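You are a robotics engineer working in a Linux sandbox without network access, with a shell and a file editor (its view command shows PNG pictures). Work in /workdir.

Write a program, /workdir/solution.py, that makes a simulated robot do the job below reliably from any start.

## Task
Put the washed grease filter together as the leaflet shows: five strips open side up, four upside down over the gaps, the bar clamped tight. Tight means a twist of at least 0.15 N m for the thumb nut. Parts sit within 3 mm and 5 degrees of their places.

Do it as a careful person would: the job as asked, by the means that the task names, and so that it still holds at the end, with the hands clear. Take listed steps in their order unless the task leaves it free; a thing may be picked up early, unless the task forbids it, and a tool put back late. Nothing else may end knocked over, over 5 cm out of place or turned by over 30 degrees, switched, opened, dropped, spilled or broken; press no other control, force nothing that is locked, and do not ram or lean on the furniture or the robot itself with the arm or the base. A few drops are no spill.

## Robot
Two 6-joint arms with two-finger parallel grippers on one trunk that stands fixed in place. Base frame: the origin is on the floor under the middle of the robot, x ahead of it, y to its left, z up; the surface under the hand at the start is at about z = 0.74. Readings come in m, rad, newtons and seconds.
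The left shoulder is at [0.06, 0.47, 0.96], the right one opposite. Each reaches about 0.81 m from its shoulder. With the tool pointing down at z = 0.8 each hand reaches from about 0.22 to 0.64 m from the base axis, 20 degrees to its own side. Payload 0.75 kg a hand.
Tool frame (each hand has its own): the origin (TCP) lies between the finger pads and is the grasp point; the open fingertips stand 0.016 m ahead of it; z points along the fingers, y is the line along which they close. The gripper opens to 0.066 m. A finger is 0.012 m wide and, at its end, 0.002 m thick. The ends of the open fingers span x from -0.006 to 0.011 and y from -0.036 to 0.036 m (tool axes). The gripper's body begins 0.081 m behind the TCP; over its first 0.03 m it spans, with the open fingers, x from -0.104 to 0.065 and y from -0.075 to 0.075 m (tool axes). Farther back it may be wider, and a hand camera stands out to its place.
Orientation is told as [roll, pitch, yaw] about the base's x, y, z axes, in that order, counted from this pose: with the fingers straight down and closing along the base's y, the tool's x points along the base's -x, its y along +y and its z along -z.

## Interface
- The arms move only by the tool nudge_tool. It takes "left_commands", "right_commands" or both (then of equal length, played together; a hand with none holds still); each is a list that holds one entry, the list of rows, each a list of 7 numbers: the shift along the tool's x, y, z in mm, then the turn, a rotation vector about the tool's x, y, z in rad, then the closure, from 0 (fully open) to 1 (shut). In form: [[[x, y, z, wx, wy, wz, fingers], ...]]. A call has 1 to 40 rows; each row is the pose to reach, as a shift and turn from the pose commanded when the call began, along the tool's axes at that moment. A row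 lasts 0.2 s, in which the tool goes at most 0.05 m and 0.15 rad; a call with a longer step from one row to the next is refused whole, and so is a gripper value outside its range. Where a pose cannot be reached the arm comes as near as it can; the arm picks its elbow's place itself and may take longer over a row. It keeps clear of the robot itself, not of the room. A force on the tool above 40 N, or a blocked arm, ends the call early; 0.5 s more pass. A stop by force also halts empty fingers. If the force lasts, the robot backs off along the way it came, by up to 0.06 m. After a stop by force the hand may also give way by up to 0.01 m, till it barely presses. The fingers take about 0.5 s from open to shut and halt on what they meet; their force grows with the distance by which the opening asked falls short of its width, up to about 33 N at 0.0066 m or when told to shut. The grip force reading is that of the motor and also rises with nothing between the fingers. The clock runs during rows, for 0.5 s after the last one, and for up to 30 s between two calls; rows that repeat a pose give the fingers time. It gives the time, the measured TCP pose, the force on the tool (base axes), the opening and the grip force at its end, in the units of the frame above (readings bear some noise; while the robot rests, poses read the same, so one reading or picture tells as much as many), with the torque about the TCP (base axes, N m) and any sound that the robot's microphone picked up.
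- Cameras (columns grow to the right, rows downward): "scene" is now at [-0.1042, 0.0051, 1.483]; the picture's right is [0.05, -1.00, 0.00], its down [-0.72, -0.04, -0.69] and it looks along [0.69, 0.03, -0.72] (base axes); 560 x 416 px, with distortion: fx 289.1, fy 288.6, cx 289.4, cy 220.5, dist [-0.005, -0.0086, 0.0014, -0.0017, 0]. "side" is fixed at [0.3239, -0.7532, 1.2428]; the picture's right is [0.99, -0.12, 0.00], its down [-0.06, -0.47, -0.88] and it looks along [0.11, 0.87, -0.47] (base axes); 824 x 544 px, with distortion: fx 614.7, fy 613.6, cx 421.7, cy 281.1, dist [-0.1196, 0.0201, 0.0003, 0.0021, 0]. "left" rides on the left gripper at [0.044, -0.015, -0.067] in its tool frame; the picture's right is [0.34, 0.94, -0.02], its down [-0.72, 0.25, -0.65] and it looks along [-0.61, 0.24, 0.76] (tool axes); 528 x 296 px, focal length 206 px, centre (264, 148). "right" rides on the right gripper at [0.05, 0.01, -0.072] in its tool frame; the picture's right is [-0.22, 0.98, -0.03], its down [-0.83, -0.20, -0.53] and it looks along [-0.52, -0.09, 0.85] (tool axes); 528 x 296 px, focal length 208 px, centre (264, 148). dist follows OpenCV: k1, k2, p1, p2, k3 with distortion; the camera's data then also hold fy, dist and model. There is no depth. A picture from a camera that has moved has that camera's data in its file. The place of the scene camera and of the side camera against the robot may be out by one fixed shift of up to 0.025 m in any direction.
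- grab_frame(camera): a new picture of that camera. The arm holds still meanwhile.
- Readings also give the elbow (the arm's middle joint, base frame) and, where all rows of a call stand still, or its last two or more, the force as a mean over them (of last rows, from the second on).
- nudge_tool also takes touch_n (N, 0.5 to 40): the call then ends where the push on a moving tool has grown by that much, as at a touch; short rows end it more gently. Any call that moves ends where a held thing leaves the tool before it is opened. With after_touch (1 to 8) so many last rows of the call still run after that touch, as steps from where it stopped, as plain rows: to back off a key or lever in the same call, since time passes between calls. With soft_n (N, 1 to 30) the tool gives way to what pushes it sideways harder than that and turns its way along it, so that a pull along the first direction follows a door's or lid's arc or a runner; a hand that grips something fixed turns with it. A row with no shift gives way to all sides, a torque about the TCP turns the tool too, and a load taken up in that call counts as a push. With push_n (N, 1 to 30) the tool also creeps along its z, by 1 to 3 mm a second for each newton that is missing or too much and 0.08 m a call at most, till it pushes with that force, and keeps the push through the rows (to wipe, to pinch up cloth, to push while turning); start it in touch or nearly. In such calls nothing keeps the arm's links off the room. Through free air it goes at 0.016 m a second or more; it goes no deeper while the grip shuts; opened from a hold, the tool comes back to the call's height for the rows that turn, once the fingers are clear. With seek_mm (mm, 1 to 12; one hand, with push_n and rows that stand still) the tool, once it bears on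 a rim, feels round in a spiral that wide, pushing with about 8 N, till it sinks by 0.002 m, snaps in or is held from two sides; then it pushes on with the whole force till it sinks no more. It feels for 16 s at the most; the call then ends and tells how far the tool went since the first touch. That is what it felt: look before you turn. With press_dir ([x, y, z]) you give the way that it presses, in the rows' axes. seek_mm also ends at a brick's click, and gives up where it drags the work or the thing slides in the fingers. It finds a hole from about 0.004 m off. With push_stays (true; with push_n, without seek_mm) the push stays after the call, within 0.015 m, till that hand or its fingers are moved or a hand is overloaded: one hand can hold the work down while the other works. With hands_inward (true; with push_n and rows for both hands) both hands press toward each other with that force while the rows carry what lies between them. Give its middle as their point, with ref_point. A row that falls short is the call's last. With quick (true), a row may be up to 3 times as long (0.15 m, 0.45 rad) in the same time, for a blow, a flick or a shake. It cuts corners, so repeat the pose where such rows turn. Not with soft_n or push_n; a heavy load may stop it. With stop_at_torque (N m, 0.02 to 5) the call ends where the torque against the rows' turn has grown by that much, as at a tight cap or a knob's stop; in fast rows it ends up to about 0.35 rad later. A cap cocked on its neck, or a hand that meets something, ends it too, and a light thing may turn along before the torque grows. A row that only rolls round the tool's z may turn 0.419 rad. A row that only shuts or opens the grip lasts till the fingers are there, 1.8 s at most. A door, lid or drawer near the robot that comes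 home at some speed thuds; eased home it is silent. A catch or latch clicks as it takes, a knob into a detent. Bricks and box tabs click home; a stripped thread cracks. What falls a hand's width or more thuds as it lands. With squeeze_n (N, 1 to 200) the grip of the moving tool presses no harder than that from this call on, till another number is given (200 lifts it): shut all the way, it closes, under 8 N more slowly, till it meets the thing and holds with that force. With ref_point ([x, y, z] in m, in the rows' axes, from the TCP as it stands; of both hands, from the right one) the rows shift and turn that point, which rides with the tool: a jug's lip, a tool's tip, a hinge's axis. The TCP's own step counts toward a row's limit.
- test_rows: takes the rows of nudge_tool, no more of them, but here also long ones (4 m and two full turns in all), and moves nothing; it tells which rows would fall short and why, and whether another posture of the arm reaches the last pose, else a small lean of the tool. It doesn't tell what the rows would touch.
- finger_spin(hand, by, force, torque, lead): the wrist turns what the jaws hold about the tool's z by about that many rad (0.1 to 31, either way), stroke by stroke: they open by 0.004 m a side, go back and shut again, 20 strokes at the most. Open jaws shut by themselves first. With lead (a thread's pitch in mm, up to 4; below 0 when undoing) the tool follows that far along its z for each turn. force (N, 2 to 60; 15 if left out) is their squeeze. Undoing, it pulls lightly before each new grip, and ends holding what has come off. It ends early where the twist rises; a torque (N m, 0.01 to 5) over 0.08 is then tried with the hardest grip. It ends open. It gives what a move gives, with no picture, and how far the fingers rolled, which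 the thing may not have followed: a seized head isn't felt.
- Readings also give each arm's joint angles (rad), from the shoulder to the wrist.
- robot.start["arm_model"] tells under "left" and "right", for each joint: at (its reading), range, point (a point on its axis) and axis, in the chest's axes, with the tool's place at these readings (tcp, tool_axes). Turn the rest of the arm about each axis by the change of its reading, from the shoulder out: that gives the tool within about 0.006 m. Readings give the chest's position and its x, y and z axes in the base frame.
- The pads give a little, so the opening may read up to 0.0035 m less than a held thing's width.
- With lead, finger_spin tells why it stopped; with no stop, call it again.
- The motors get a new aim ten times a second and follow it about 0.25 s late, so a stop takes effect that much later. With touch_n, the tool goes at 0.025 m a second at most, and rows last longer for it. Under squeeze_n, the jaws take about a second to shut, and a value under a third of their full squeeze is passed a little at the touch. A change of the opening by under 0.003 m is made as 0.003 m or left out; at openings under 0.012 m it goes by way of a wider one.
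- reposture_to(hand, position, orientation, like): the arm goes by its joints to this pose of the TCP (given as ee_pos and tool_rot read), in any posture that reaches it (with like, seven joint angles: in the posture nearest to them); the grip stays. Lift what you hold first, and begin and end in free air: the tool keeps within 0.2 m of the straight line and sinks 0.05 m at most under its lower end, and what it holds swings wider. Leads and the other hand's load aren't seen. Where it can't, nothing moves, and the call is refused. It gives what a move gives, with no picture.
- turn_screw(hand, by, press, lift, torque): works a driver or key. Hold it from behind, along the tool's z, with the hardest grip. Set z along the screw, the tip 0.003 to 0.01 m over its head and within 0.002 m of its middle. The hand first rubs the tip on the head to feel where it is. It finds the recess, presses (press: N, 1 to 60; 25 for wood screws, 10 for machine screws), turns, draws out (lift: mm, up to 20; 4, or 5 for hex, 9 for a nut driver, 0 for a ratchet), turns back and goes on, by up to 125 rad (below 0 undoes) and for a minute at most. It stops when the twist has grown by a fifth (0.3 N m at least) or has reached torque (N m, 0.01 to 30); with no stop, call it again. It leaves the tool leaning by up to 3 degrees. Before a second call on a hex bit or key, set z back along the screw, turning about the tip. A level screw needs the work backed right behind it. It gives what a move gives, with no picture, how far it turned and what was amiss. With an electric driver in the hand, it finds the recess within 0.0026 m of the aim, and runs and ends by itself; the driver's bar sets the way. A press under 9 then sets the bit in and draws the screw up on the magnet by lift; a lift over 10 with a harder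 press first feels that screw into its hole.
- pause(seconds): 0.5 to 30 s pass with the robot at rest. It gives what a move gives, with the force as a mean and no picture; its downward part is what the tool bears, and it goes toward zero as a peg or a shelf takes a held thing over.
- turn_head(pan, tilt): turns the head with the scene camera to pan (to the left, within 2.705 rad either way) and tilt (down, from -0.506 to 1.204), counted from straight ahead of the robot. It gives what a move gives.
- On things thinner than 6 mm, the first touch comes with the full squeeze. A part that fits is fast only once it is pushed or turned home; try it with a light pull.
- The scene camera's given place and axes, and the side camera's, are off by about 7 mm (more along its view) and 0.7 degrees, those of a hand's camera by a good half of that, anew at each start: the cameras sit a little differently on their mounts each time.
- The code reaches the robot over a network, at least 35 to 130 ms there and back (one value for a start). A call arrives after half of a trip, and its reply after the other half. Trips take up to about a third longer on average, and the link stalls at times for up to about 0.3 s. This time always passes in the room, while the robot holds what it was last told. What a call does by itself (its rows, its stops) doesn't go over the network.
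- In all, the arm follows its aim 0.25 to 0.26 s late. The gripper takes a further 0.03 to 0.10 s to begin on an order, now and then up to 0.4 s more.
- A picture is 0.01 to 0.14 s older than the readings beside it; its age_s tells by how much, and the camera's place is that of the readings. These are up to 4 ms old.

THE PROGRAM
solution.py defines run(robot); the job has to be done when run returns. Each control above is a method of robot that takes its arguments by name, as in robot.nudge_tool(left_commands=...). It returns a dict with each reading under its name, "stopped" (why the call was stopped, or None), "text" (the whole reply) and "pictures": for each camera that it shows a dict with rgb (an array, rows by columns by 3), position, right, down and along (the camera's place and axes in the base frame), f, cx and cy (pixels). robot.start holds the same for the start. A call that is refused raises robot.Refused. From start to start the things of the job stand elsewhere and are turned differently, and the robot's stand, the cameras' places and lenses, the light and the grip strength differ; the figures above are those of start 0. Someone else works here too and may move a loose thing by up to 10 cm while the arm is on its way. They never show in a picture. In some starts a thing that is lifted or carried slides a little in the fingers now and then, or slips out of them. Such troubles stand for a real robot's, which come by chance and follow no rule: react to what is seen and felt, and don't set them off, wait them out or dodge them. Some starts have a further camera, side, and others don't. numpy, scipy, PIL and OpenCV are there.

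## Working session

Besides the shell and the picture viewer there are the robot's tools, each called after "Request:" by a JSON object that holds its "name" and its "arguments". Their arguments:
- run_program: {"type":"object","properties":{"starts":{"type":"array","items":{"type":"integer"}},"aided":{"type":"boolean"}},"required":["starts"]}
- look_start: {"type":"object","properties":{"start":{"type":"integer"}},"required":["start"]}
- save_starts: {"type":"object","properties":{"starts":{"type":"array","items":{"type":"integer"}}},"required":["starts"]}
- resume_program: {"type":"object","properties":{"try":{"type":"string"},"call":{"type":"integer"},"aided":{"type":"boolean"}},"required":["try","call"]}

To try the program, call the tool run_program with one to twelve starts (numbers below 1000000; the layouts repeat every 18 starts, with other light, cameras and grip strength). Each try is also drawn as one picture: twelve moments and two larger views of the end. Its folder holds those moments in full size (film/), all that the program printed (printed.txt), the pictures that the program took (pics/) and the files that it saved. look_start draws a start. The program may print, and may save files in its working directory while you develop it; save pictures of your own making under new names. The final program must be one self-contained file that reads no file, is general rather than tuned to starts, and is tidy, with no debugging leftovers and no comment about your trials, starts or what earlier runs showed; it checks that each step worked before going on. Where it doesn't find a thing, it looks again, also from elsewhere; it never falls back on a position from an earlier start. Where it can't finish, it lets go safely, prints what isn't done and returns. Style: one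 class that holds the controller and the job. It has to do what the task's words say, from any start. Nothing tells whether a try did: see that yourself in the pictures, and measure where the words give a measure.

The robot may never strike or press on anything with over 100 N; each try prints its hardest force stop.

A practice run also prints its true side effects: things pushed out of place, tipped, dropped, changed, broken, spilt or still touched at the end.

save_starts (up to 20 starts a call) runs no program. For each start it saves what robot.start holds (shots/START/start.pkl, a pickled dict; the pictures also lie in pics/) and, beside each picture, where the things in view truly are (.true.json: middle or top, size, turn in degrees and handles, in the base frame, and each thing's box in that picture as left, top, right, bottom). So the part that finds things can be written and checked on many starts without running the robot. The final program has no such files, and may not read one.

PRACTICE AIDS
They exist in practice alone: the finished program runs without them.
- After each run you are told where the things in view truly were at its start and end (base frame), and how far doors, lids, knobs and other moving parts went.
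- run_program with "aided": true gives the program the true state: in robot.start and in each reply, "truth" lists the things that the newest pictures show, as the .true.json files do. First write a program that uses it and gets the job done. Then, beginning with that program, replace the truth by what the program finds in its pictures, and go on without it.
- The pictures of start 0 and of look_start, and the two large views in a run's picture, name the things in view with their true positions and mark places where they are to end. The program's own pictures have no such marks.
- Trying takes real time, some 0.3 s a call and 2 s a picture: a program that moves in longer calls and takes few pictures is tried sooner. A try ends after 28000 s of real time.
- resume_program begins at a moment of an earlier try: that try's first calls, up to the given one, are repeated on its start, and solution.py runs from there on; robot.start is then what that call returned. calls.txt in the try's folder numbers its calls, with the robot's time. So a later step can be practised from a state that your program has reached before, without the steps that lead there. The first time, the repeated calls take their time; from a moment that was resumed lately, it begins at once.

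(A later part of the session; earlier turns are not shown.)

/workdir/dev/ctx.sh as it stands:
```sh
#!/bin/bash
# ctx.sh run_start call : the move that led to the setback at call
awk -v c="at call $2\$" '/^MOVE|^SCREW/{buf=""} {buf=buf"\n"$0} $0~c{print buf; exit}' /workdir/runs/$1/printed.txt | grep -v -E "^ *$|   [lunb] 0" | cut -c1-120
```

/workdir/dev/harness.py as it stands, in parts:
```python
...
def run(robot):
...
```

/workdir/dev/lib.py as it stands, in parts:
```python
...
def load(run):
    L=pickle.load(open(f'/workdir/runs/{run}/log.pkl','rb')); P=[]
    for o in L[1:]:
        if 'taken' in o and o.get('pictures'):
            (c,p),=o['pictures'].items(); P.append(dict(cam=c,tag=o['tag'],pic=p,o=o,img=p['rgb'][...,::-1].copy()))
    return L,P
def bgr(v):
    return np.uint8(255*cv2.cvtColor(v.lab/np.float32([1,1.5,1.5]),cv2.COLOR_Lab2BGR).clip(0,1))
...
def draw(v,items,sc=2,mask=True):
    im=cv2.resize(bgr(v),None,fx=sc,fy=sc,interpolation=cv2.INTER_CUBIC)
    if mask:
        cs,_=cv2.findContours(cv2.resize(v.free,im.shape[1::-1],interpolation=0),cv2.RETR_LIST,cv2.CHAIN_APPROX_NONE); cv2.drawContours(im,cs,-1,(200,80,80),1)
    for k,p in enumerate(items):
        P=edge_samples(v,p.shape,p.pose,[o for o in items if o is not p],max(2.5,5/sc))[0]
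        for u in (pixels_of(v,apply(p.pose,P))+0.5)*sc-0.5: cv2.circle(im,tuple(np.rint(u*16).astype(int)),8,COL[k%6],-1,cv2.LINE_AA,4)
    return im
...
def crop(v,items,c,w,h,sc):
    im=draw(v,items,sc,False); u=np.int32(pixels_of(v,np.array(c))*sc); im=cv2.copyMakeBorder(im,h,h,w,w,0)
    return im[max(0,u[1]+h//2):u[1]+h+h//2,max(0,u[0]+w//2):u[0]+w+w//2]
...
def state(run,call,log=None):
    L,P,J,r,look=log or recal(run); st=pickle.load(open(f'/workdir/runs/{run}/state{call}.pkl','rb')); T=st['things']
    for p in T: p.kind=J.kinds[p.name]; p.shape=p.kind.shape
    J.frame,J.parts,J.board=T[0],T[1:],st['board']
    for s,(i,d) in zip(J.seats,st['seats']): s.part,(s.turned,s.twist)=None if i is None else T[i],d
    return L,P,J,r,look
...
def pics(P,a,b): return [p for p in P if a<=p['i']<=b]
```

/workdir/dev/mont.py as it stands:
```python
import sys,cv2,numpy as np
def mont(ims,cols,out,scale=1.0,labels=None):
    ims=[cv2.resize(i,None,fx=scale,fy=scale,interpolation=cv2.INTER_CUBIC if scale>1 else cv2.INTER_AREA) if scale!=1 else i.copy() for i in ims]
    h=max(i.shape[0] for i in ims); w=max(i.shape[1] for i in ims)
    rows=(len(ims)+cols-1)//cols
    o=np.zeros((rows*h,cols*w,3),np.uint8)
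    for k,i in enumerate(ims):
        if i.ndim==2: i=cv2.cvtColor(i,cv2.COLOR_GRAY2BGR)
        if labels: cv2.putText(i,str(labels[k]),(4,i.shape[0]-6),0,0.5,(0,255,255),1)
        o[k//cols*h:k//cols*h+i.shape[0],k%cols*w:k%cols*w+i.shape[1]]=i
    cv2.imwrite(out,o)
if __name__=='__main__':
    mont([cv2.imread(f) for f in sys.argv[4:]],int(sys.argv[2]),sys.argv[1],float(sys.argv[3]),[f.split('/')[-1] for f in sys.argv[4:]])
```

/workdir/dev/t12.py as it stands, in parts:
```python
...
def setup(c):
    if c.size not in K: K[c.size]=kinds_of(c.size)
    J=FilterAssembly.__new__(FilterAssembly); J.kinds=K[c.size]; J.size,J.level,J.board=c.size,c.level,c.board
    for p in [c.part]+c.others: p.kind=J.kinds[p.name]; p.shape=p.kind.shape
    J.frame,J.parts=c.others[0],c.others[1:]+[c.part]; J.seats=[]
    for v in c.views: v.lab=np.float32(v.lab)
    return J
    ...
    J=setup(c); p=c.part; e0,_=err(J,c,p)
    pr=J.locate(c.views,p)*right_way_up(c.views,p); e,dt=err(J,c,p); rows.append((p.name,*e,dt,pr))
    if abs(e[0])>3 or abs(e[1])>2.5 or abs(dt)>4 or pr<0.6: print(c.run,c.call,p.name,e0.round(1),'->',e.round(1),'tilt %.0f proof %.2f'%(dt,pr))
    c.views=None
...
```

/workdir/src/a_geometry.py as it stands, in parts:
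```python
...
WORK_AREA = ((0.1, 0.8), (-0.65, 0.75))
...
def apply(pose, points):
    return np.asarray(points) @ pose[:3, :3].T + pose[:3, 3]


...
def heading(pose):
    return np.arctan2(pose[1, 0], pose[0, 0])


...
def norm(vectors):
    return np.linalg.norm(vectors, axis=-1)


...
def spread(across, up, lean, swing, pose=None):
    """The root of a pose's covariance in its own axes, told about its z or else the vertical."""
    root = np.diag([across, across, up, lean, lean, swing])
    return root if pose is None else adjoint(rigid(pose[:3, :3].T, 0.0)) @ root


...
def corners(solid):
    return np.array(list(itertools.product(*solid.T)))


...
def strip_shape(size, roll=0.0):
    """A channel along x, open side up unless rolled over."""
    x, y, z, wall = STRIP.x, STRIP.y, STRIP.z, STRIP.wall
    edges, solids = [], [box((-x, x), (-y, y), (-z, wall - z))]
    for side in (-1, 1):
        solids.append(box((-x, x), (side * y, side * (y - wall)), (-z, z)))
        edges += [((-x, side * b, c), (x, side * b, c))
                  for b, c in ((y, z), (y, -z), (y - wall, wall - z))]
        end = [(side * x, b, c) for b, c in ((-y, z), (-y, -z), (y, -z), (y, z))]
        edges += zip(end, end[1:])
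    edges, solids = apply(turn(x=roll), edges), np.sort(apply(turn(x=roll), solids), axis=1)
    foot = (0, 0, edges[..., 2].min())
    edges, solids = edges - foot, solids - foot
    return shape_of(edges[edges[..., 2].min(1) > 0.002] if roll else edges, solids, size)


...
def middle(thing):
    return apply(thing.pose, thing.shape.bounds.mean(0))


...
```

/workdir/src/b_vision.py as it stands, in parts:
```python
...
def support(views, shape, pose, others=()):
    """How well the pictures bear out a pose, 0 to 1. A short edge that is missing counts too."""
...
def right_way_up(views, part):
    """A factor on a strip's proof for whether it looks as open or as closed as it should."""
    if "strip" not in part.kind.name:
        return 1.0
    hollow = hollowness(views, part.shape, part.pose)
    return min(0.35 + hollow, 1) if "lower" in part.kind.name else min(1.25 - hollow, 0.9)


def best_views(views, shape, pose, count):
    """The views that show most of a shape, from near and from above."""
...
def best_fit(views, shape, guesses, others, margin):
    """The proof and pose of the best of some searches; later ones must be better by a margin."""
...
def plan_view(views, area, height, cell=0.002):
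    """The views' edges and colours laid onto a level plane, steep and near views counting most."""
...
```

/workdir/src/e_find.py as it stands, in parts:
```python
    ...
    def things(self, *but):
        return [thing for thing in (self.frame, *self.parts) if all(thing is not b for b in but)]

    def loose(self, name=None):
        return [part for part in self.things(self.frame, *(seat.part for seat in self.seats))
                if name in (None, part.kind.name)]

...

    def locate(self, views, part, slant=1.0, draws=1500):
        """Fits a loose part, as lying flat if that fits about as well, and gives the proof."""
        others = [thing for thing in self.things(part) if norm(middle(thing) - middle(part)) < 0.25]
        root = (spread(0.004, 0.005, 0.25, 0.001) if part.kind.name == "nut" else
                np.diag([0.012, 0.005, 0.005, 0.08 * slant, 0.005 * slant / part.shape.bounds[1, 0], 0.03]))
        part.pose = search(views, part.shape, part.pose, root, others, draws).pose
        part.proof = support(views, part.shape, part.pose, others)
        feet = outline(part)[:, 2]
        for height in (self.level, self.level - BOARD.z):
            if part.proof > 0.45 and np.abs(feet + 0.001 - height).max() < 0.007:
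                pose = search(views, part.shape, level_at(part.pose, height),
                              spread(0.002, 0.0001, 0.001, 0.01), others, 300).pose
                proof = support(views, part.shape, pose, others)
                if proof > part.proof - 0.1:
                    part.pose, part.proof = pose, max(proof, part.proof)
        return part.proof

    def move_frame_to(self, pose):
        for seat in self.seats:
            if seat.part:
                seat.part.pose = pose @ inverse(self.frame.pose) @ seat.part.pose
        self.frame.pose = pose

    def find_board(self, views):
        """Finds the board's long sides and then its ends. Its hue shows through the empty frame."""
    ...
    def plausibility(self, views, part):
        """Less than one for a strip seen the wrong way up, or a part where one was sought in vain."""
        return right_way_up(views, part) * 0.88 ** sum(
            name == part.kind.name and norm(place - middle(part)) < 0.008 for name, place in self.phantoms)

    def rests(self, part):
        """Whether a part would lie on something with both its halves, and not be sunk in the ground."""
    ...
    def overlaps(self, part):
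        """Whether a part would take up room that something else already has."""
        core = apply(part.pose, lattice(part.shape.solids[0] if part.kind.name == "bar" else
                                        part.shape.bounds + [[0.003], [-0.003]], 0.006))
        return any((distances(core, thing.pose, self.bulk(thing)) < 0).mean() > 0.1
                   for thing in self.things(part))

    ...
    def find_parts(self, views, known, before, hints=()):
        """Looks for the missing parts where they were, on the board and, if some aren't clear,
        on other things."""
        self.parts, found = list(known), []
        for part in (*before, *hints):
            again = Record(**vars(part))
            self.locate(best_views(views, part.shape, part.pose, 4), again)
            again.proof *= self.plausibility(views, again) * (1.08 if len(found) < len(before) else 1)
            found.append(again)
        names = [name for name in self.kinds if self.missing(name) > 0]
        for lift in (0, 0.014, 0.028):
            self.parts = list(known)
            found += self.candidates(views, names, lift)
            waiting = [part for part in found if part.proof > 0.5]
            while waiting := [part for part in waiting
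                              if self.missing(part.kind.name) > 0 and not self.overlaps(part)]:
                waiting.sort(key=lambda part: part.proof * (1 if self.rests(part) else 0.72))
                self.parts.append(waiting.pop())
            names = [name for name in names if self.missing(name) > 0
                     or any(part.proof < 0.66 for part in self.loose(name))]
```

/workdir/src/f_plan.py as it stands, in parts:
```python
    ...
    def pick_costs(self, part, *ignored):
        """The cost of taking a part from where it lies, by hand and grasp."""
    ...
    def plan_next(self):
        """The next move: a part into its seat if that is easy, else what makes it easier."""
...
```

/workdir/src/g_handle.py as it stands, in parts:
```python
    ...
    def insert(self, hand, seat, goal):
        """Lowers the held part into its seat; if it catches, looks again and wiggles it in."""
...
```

```bash
cd /workdir && export OMP_NUM_THREADS=1 && python3 - <<'E'
import sys; sys.path.insert(0,'dev'); from ed import *
sub('''        end = [(side * x, b, c) for b, c in ((-y, z), (-y, -z), (y, -z), (y, z))]
        edges += zip(end, end[1:])
''','''        for b, c in ((y, -z),) if roll else ((y, -z), (y - wall, wall - z)):
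            end = [(side * x, *corner) for corner in ((-b, z), (-b, c), (b, c), (b, z))]
            edges += zip(end, end[1:])
''')
E
cd dev && time python3 t12.py 019 | grep lower
```

```text
019_start13 114 lower strip [ 0.2  0.  -0.2] -> [-0.2  1.3  2.4] tilt 13 proof 0.59
019_start13 295 lower strip [-0.1  1.4 -0.1] -> [ 0.9  0.7 -0.1] tilt 0 proof 0.57
019_start15 147 lower strip [-3.3  0.8 -0.7] -> [-3.3 -0.2 -0.7] tilt 0 proof 0.77
019_start15 176 lower strip [ 2.2 -0.4 -0.7] -> [5.8 1.3 6.5] tilt 7 proof 0.57
019_start15 181 lower strip [-0.2  1.4  6.5] -> [1.6 0.9 1.4] tilt 16 proof 0.66
019_start15 316 lower strip [-1.8 -0.9 -0.7] -> [-2.4 -2.   3.6] tilt 6 proof 0.34
019_start15 321 lower strip [-1.9  4.3 -0.7] -> [-1.5  4.2 -0.7] tilt 0 proof 0.68
019_start15 350 lower strip [-7.  -1.9  4.3] -> [-5.9 -2.7  5.3] tilt 11 proof 0.51
019_start15 410 lower strip [ 2.6  3.6 -3.7] -> [ 2.8  4.5 -3.7] tilt -0 proof 0.81
019_start15 549 lower strip [ 2.6  4.2 -3.2] -> [ 3.   4.6 -3.7] tilt 0 proof 0.81
019_start2 149 lower strip [-2.2 -0.9 -0.9] -> [-9.7  0.  -0.9] tilt 0 proof 0.70
019_start2 338 lower strip [-11.4   1.4  -0.9] -> [-5.2  1.2 -6.8] tilt 4 proof 0.71
019_start2 367 lower strip [-3.9  2.1 -0.9] -> [-3.4  2.7 -0.9] tilt 0 proof 0.77
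019_start4 151 lower strip [ 2.2 -0.2  4.8] -> [ 3.5 -0.2 -0.1] tilt 0 proof 0.81
019_start4 179 lower strip [ 3.3  0.2 -0.1] -> [ 4.3 -1.  -0.2] tilt 0 proof 0.79
019_start4 206 lower strip [ 4.9 -1.1 -0.2] -> [ 5.4 -1.3 -0.1] tilt 0 proof 0.79
019_start4 333 lower strip [ 3.9  0.7 -0.1] -> [ 4.6 -0.2 -0.1] tilt 0 proof 0.76
019_start4 393 lower strip [ 1.6 -3.9 -0.1] -> [ 1.4 -3.5 -0.1] tilt 0 proof 0.68
019_start4 490 lower strip [ 0.8 -4.2 -0.1] -> [ 0.7 -4.5 -0.2] tilt 0 proof 0.69
019_start5 141 lower strip [-2.4 -1.3 -0.4] -> [  5.4   3.4 -12.1] tilt 0 proof 0.72
019_start5 146 lower strip [-3.9 -1.1 -0.4] -> [-4.1 -0.8 -0.4] tilt 0 proof 0.81
019_start5 252 lower strip [ 4.4  0.1 -0.4] -> [ 3.6  0.3 -0.4] tilt 0 proof 0.86
019_start7 332 lower strip [ 0.8  0.8 12.8] -> [ 2.   0.9 -0.5] tilt 0 proof 0.41
019_start7 411 lower strip [-0.   1.1 13.6] -> [-4.6  1.  -0.5] tilt 0 proof 0.44
019_start7 493 lower strip [-8.2 -0.9 -0.5] -> [-18.7  -2.    6.1] tilt 8 proof 0.48
019_start8 233 lower strip [0.3 0.5 0.2] -> [-0.7 -1.4 -2. ] tilt 11 proof 0.38
lower strip 67 median abs [1.44 0.78 0.48 0.01 0.77] 80% [3.39 1.44 1.04 0.01 0.82]
real	0m21.447s
user	0m20.123s
sys	0m1.031s
```

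```bash
cd /workdir/dev && export OMP_NUM_THREADS=1 && cat > t8.py <<'E'
from t12 import *
want=[('13',114),('15',176),('15',316),('2',149),('5',141),('7',332),('8',233),('3',524)]
ims=[];lab=[]
for c in pickle.load(open('/tmp/insp019.pkl','rb')):
    if (c.run[9:],c.call) in want:
        J=setup(c); p=c.part
        if c.run[9:]=='7': J.locate(c.views,p)
        print(c.run,c.call,support(c.views,p.shape,p.pose),right_way_up(c.views,p))
        for v in c.views: ims.append(draw(v,[p],1.7)[:440,150:750]); lab.append(c.run+' %d'%c.call)
mont(ims,4,'/workdir/v/a.png',0.83,lab)
E
python3 t8.py
```

```text
019_start13 114 0.8167543852227158 0.9754084445958525
019_start15 176 0.6932351733630936 0.9045486652086052
019_start15 316 0.6935994723551433 0.7301844397827819
019_start2 149 0.6972007065865882 0.953014554817597
019_start3 524 0.2490418589679529 1.0
019_start5 141 0.5401121227190252 1
019_start7 332 0.3846616906890456 0.4648019402263157
019_start8 233 0.5075059508325822 1
```

View /workdir/v/a.png

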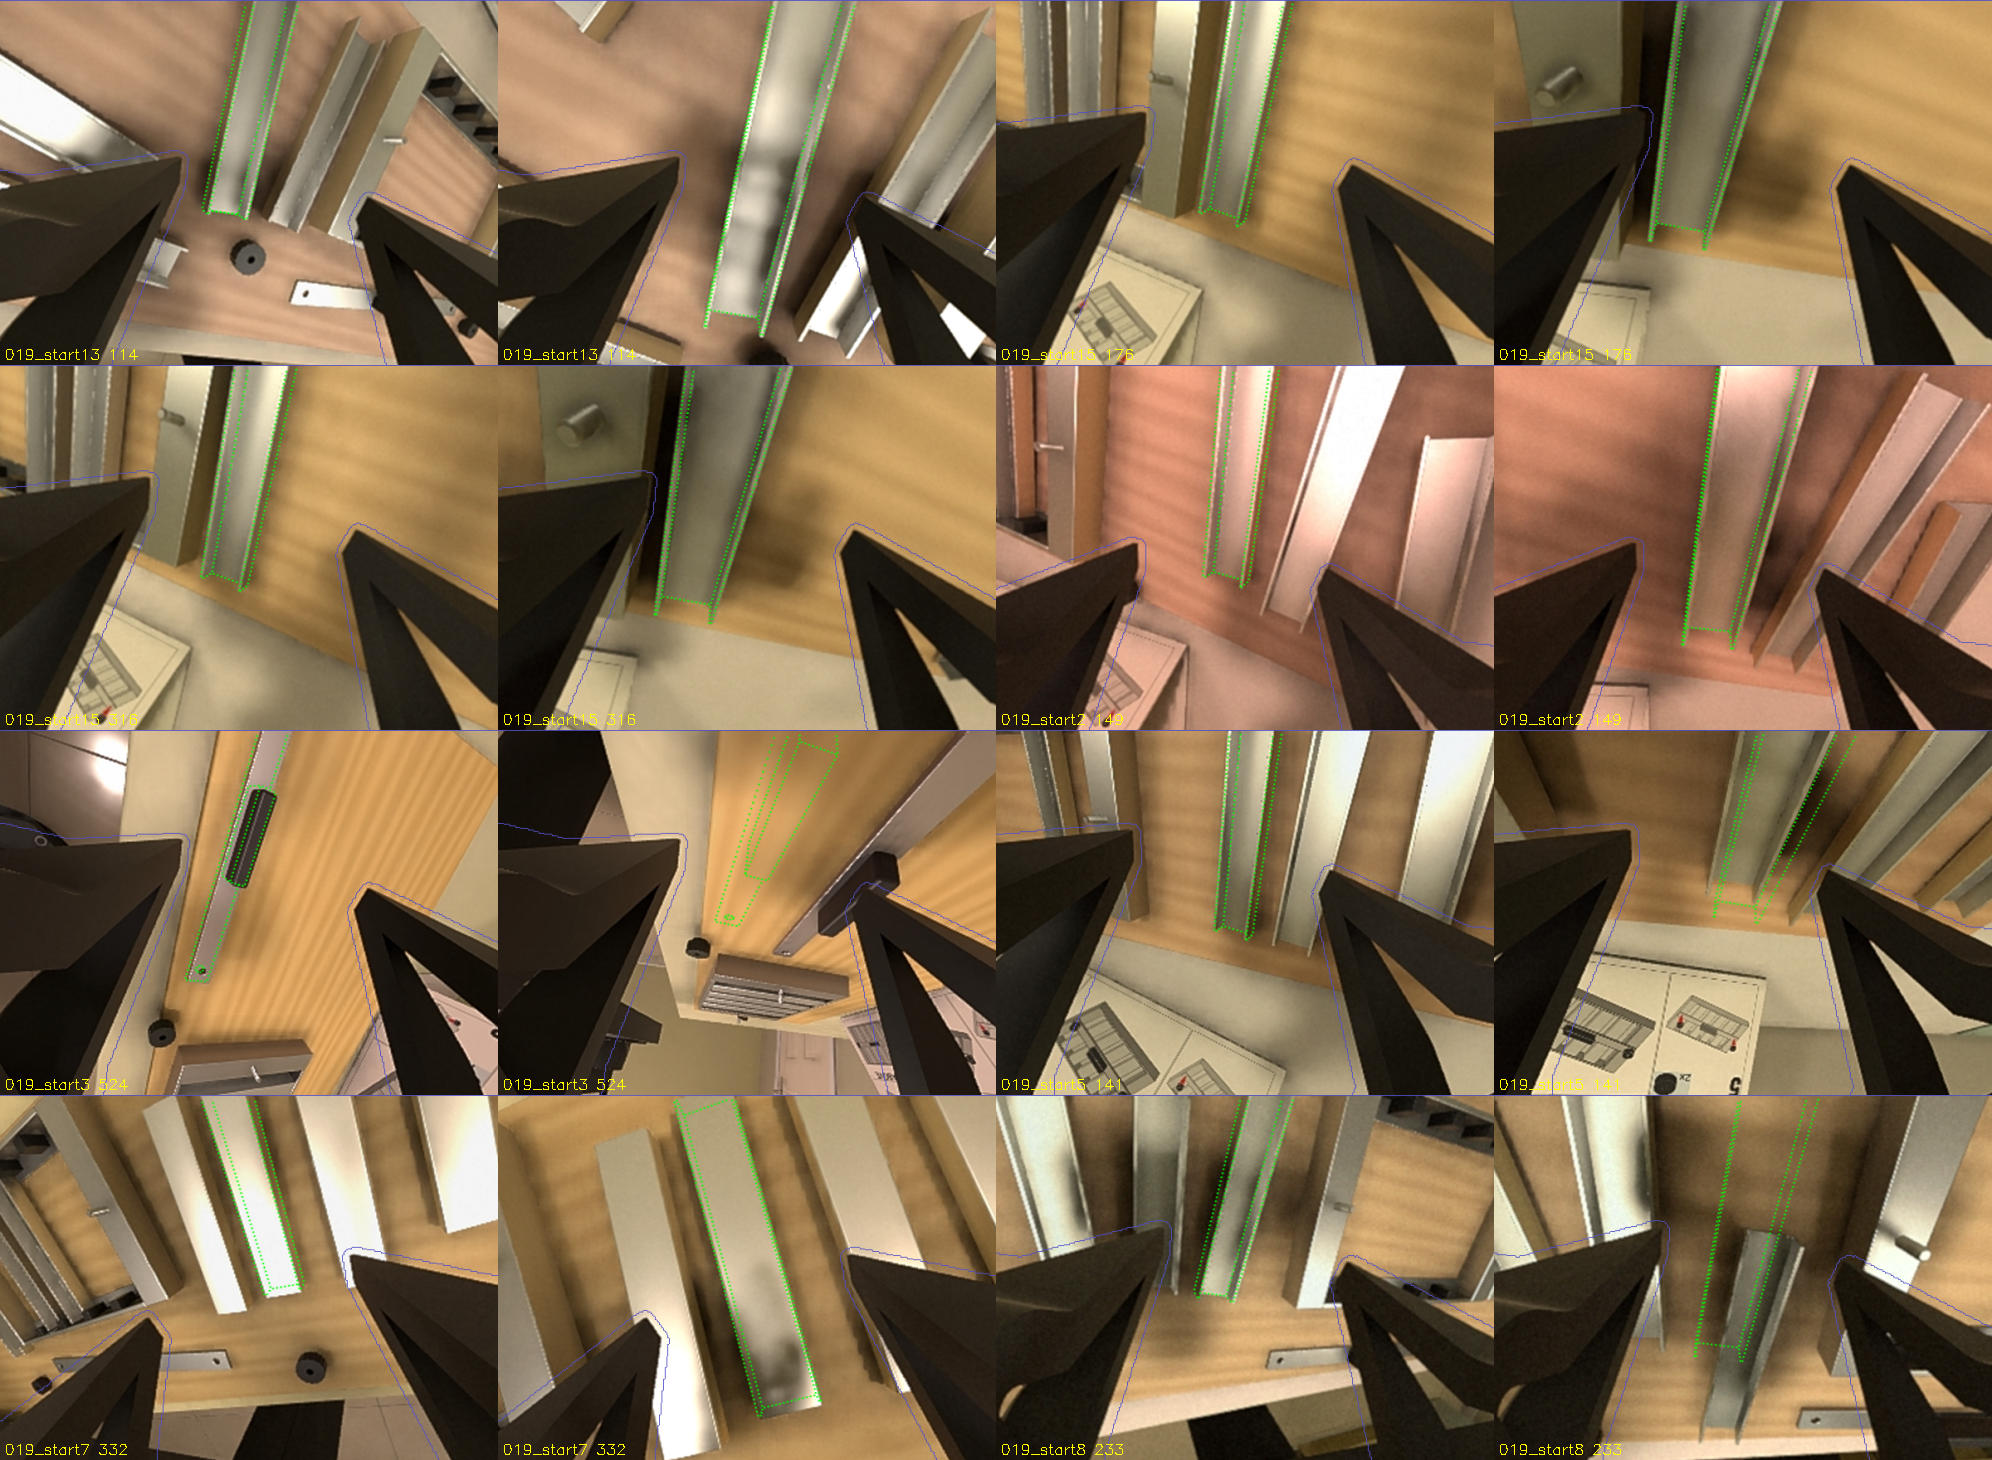

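```bash
cd /workdir && export OMP_NUM_THREADS=1 && python3 - <<'E'
import sys; sys.path.insert(0,'dev'); from ed import *
sub('''    def locate(self, views, part, slant=1.0, draws=1500):
        """Fits a loose part, as lying flat if that fits about as well, and gives the proof."""
        others = [thing for thing in self.things(part) if norm(middle(thing) - middle(part)) < 0.25]
''','''    def around(self, part):
        return [thing for thing in self.things(part) if norm(middle(thing) - middle(part)) < 0.25]

    def locate(self, views, part, slant=1.0, draws=1500):
        """Fits a loose part, as lying flat if that fits about as well."""
        others = self.around(part)
''')
sub('''                    part.pose, part.proof = pose, max(proof, part.proof)
        return part.proof
''','''                    part.pose, part.proof = pose, max(proof, part.proof)

    def relocate(self, views, part):
        """Fits a known part, as unmoved if that fits about as well."""
        guess = part.pose, spread(0.002, 0.0005, 0.003, 0.01)
        proof, pose = best_fit(views, part.shape, [guess], self.around(part), 0)
        self.locate(views, part)
        if proof > part.proof - 0.04:
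            part.pose, part.proof = pose, proof
''')
sub('''            self.locate(best_views(views, part.shape, part.pose, 4), again)''','''            self.relocate(best_views(views, part.shape, part.pose, 4), again)''')
E
cd dev && sed -i 's/pr=J.locate(c.views,p)\*right_way_up(c.views,p);/J.relocate(c.views,p); pr=p.proof*right_way_up(c.views,p); last=support(c.views[1:],p.shape,p.pose,J.around(p));/; s/or pr<0.6: print/or pr<0.6 or last<0.6: print/; s/proof %.2f.%(dt,pr)/proof %.2f last %.2f'"'"'%(dt,pr,last)/' t12.py && time python3 t12.py 019
```

```text
019_start10 524 lower strip [ 2.5  0.3 -1.1] -> [ 3.1  0.1 -0.6] tilt -0 proof 0.74 last 0.69
019_start13 295 lower strip [-0.1  1.4 -0.1] -> [ 0.8  0.7 -0.2] tilt 0 proof 0.58 last 0.84
019_start15 147 lower strip [-3.3  0.8 -0.7] -> [-3.3 -0.2 -0.7] tilt 0 proof 0.77 last 0.75
019_start15 181 lower strip [-0.2  1.4  6.5] -> [1.6 0.9 1.4] tilt 16 proof 0.66 last 0.69
019_start15 316 lower strip [-1.8 -0.9 -0.7] -> [-1.4 -1.6 -1.3] tilt 0 proof 0.59 last 0.79
019_start15 321 lower strip [-1.9  4.3 -0.7] -> [-1.5  4.2 -1. ] tilt 0 proof 0.67 last 0.78
019_start15 350 lower strip [-7.  -1.9  4.3] -> [-5.9 -2.7  5.3] tilt 11 proof 0.51 last 0.58
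019_start15 410 lower strip [ 2.6  3.6 -3.7] -> [ 3.9  4.2 -3.6] tilt 2 proof 0.78 last 0.76
019_start15 549 lower strip [ 2.6  4.2 -3.2] -> [ 3.5  4.5 -3.6] tilt 1 proof 0.80 last 0.79
019_start15 603 upper strip [-1.1 -1.4 -0.7] -> [-1.8 -2.6 -1.1] tilt 0 proof 0.80 last 0.92
019_start15 650 upper strip [-3.1  0.2 -0.7] -> [-3.2  0.5 -1. ] tilt 0 proof 0.82 last 0.90
019_start2 338 lower strip [-11.4   1.4  -0.9] -> [-5.2  1.2 -6.8] tilt 4 proof 0.71 last 0.87
019_start2 367 lower strip [-3.9  2.1 -0.9] -> [-3.4  2.4 -1.1] tilt 0 proof 0.80 last 0.79
019_start3 410 upper strip [-1.4  0.6 -0.7] -> [-0.8  2.1  2.1] tilt 4 proof 0.82 last 0.88
019_start3 524 bar [ 1.3  2.5 -1.4] -> [-0.1  0.  -1.2] tilt 0 proof 0.42 last 0.07
019_start4 151 lower strip [ 2.2 -0.2  4.8] -> [ 3.5 -0.2 -0.1] tilt 0 proof 0.81 last 0.75
019_start4 179 lower strip [ 3.3  0.2 -0.1] -> [ 4.6 -1.2 -1.1] tilt 0 proof 0.79 last 0.82
019_start4 206 lower strip [ 4.9 -1.1 -0.2] -> [ 5.4 -1.3 -0.2] tilt 0 proof 0.79 last 0.80
019_start4 333 lower strip [ 3.9  0.7 -0.1] -> [ 4.5 -0.1  0.2] tilt 0 proof 0.76 last 0.78
019_start4 393 lower strip [ 1.6 -3.9 -0.1] -> [ 1.6 -3.2  0.2] tilt 0 proof 0.66 last 0.79
019_start4 490 lower strip [ 0.8 -4.2 -0.1] -> [ 0.6 -4.4 -0.5] tilt 0 proof 0.68 last 0.83
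019_start4 885 nut [ 5.9 -0.1  0.5] -> [ 6.2 -0.3  0.7] tilt 0 proof 0.64 last 0.60
019_start4 962 nut [6.2 0.2 0.5] -> [6.1 0.5 0.6] tilt 0 proof 0.68 last 0.64
019_start5 141 lower strip [-2.4 -1.3 -0.4] -> [  5.4   3.4 -12.1] tilt 0 proof 0.72 last 0.81
019_start5 146 lower strip [-3.9 -1.1 -0.4] -> [-4.2 -0.8 -0.7] tilt 0 proof 0.80 last 0.81
019_start5 207 lower strip [ 3.   0.5 -0.4] -> [ 3.1  0.  -1. ] tilt 0 proof 0.80 last 0.79
019_start5 252 lower strip [ 4.4  0.1 -0.4] -> [ 3.9  0.2 -0.9] tilt 0 proof 0.85 last 0.82
019_start7 332 lower strip [ 0.8  0.8 12.8] -> [ 2.   0.9 -0.5] tilt 0 proof 0.41 last 0.90
019_start7 411 lower strip [-0.   1.1 13.6] -> [-4.6  1.  -0.5] tilt 0 proof 0.44 last 0.80
019_start7 493 lower strip [-8.2 -0.9 -0.5] -> [-7.8 -0.8 -0.5] tilt 0 proof 0.58 last 0.63
019_start8 233 lower strip [0.3 0.5 0.2] -> [-0.2  0.3  0.2] tilt 0 proof 0.51 last 0.27
lower strip 67 median abs [1.33 0.7  0.69 0.04 0.77] 80% [3.39 1.4  1.48 0.07 0.81]
upper strip 50 median abs [0.8  0.56 0.63 0.05 0.82] 80% [1.83 1.19 1.19 0.26 0.83]
bar 9 median abs [0.91 0.55 1.17 0.13 0.81] 80% [1.35 0.91 1.3  0.38 0.83]
nut 15 median abs [0.94 0.6  0.55 0.01 0.75] 80% [2.2  1.   0.97 0.01 0.78]
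real	0m30.143s
user	0m28.979s
sys	0m0.962s
```

```bash
cd /workdir && export OMP_NUM_THREADS=1 && dev/ctx.sh 019_start5 282 | tail -12; cat dev/t9.py | head -40; cd dev; cat > t8.py <<'E'
from lib import *
L,P,J,r,look=state('019_start5',349)
print('frame',J.frame.pose[:3,3],heading(J.frame.pose),[bool(s.part) for s in J.seats],J.size)
for p in J.loose(): 
    p.picks=J.pick_costs(p); print(p.kind.name,p.pose[:3,3]*1000,'%.2f %.2f'%(heading(p.pose),p.pose[2,2]),p.picks.min(1))
print(J.plan_next())
ps=pics(P,282,349); vs=[look(p) for p in ps]
pl=plan_view(vs,WORK_AREA,J.level+0.01,0.001)
im=bgr(Record(lab=pl.colour))
for p in J.things():
    c=apply(p.pose,corners(p.shape.bounds)[[0,2,6,4]]); cv2.polylines(im,[np.int32((c[:,:2]-pl.corner)/0.001)],True,(0,255,0),1)
cv2.imwrite('/workdir/v/a.png',im.transpose(1,0,2)[::-1,::-1])
E
python3 t8.py
```

```text
MOVE lower strip right cost 0.3 lean -0.16 [ 0. -0.  4.] seat -46 call 272
   found err [-0.6  0.2 -0.4] tilt 0/0 0.89 0.89 moved 0.6
   settle 2 [-0.4  0.7  0.2]
   down [-1.6  0.3 -1.8]
   gap 28.5 of 29.5 30.3
Setback: the right arm stopped short: stopped in row 9 (right hand): the held thing left the tool; the commanded pose is
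   at call 282
from lib import *
import sys
def synth(k):
    S,tr=shot(k); T={}
    for c in ('scene','side','left','right'):
        f=f'/workdir/shots/{k}/pics/000_{c}.true.json'
        if os.path.exists(f):
            for t in json.load(open(f))['things']: T[t['name'],tuple(t['centre'])]=t
    T=list(T.values()); J=FilterAssembly(Fake([S]))
    f=[t for t in T if t['name']=='filter frame'][0]; J.size=f['size'][0]/.2924; J.level=f['foot_top_z'][0]
    J.kinds,J.seats=kinds_of(J.size),seats_of(J.size)
    def mk(n,p): return Record(kind=J.kinds[n],shape=J.kinds[n].shape,pose=level_at(p,J.level),relays=0)
    J.frame=mk('frame',tpose(f)@turn(z=np.pi))
    for t in T:
        n={'baffle strip':'upper strip' if t['tilt']>90 else 'lower strip','clamp bar':'bar','thumb nut':'nut'}.get(t['name'])
        if n: J.parts.append(mk(n,tpose(t)))
        if 'board' in t['name']: J.board=Record(pose=level_at(tpose(t),J.level),shape=board_shape(t['size'][0]/.816))
    return J
if __name__=='__main__':
  for k in map(int,sys.argv[1:]):
    J=synth(k); out=[]; t0=time.time(); f0=J.frame.pose[:2,3]
    try:
        while J.stages() and len(out)<30:
            m=J.plan_next()
            if m is None: raise Setback('none')
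            n=m.part.kind.name[0]; h=m.hand[0].upper()
            if m.part is J.frame: out.append('SLIDE%s%s'%(h,np.int32((inverse(J.frame.pose)@m.goal)[:2,3]*100.1))); J.move_frame_to(m.goal)
            else:
                m.part.pose=m.goal
                if m.seat: m.seat.part=m.part
                out.append('%s%s%.1f'%(n,h,m.cost) if m.seat else '(%s%s%.1f)'%(n,h,m.cost))
    except Setback as e: out.append('!!!'+str(e))
    print(k,f0,'%.0fs'%(time.time()-t0),' '.join(out),flush=True)
frame [ 0.5  -0.03  0.74] 1.4614567999364865 [False, False, True, True, True, False, False, False, False, False, False, False] 0.9242939351345438
lower strip [516.68 -10.61 729.96] 3.03 1.00 [inf inf]
upper strip [ 451.05 -400.38  741.64] 2.77 1.00 [inf  0.]
upper strip [ 462.74 -210.6   741.65] 2.94 1.00 [inf  0.]
upper strip [ 495.35 -287.57  741.6 ] 3.06 1.00 [inf  0.]
upper strip [ 487.32 -350.78  741.64] 2.92 1.00 [inf  0.]
lower strip [373.44 -12.03 741.66] -1.66 1.00 [0. 0.]
nut [ 318.87 -398.02  741.64] -0.00 1.00 [inf  0.]
nut [390.7  301.95 741.65] 0.00 1.00 [ 0. inf]
bar [332.94 -31.23 741.72] 1.47 1.00 [0. 0.]
None
```

View /workdir/v/a.png

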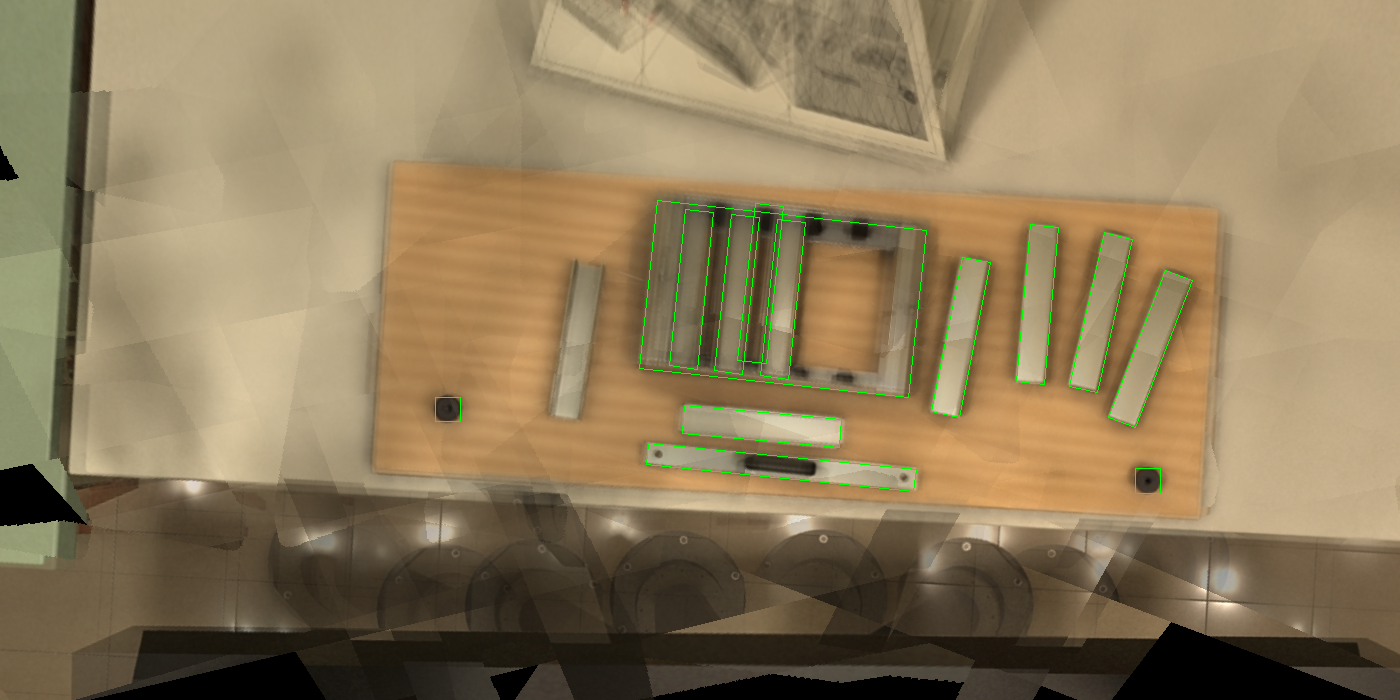

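```bash
cd /workdir/dev && export OMP_NUM_THREADS=1 && grep -n -A24 "at call 282" ../runs/019_start5/printed.txt | cut -c1-90; cat > t8.py <<'E'
from lib import *
L,P,J,r,look=state('019_start5',282)
ps=pics(P,282,349); vs=[look(p) for p in ps]
print([(t['centre'],t['tilt']) for t in ps[3]['o']['truth'] if 'strip' in t['name']])
for p in J.loose('lower strip'):
    print(p.pose[:3,3]*1000)
    a=Record(**vars(p)); keep=J.parts; J.parts=[s.part for s in J.seats if s.part]
    near=best_views(vs,p.shape,p.pose,4)
    J.relocate(near,a); print(a.pose[:3,3]*1000,a.proof,J.plausibility(vs,a),J.rests(a),J.overlaps(a)); J.parts=keep
    if a.pose[1,3]>0.1: mont([crop(v,[a],middle(a),450,450,2.5) for v in best_views(vs,p.shape,p.pose,8)],4,'/workdir/v/a.png')
E
python3 t8.py
```

```text
89:   at call 282
90-   refind [0.6  0.6  0.3  0.27 0.29 0.32 0.3 ]
91-   frame 0.60 1206 [0. 0. 0.]
92-   seated 0.82 [-0.  -0.1 -0.3 -2.6  0.3  1.5] TRUE [ 0.1 -1.  11. ]
93-   seated 0.86 [-0.   0.1 -0.1 -1.   0.6  3.2] TRUE [ 0.2 -0.9 11. ]
94-   seated 0.87 [-0.   0.4  0.1 -7.9  0.5  3.6] TRUE [ 0.1  0.1 11. ]
95-stock
96-   u 0.91 err [-3.7 -0.4 -0.4] tilt 0/180
97-   u 0.91 err [-2.  -0.6 -0.4] tilt 0/180
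98-   u 0.90 err [-2.4 -0.6 -0.5] tilt 0/180
99-   u 0.90 err [-3.4 -0.8 -0.4] tilt 0/180
100-   l 0.90 err [-0.3  1.  -0.4] tilt 0/0
101-   l 0.90 err [ 14.9  21.9 -15.1] tilt 0/0
102-   n 0.88 err [-3.9  1.  -0.2] tilt 0/0
103-   n 0.86 err [ 3.   1.9 -0.2] tilt 0/0
104-   b 0.85 err [-0.8  1.8 -0.8] tilt 0/0
105-restock
106-   l 0.95 err [ 14.9  22.4 -15.1] tilt 0/0
107-   u 0.91 err [-3.7 -0.4 -0.4] tilt 0/180
108-   u 0.91 err [-2.  -0.6 -0.4] tilt 0/180
109-   u 0.90 err [-2.4 -0.6 -0.5] tilt 0/180
110-   u 0.90 err [-3.4 -0.8 -0.4] tilt 0/180
111-   l 0.90 err [-0.3  1.  -0.4] tilt 0/0
112-   n 0.88 err [-3.9  1.  -0.2] tilt 0/0
113-   n 0.86 err [ 3.   1.9 -0.2] tilt 0/0
[([0.51, 0.017, 0.753], 0), ([0.462, 0.175, 0.75], 0), ([0.514, 0.063, 0.753], 0), ([0.505, -0.029, 0.753], 0), ([0.377, -0.009, 0.75], 0), ([0.468, -0.206, 0.75], 180), ([0.501, -0.283, 0.75], 180), ([0.494, -0.346, 0.75], 180), ([0.458, -0.396, 0.75], 180)]
[375.73 -12.49 741.71]
[373.44 -12.06 741.81] 0.8210738229167881 1.0 True False
[515.09 177.54 729.97]
[460.03 171.86 741.65] 0.8270922041131565 1.0 True False
```

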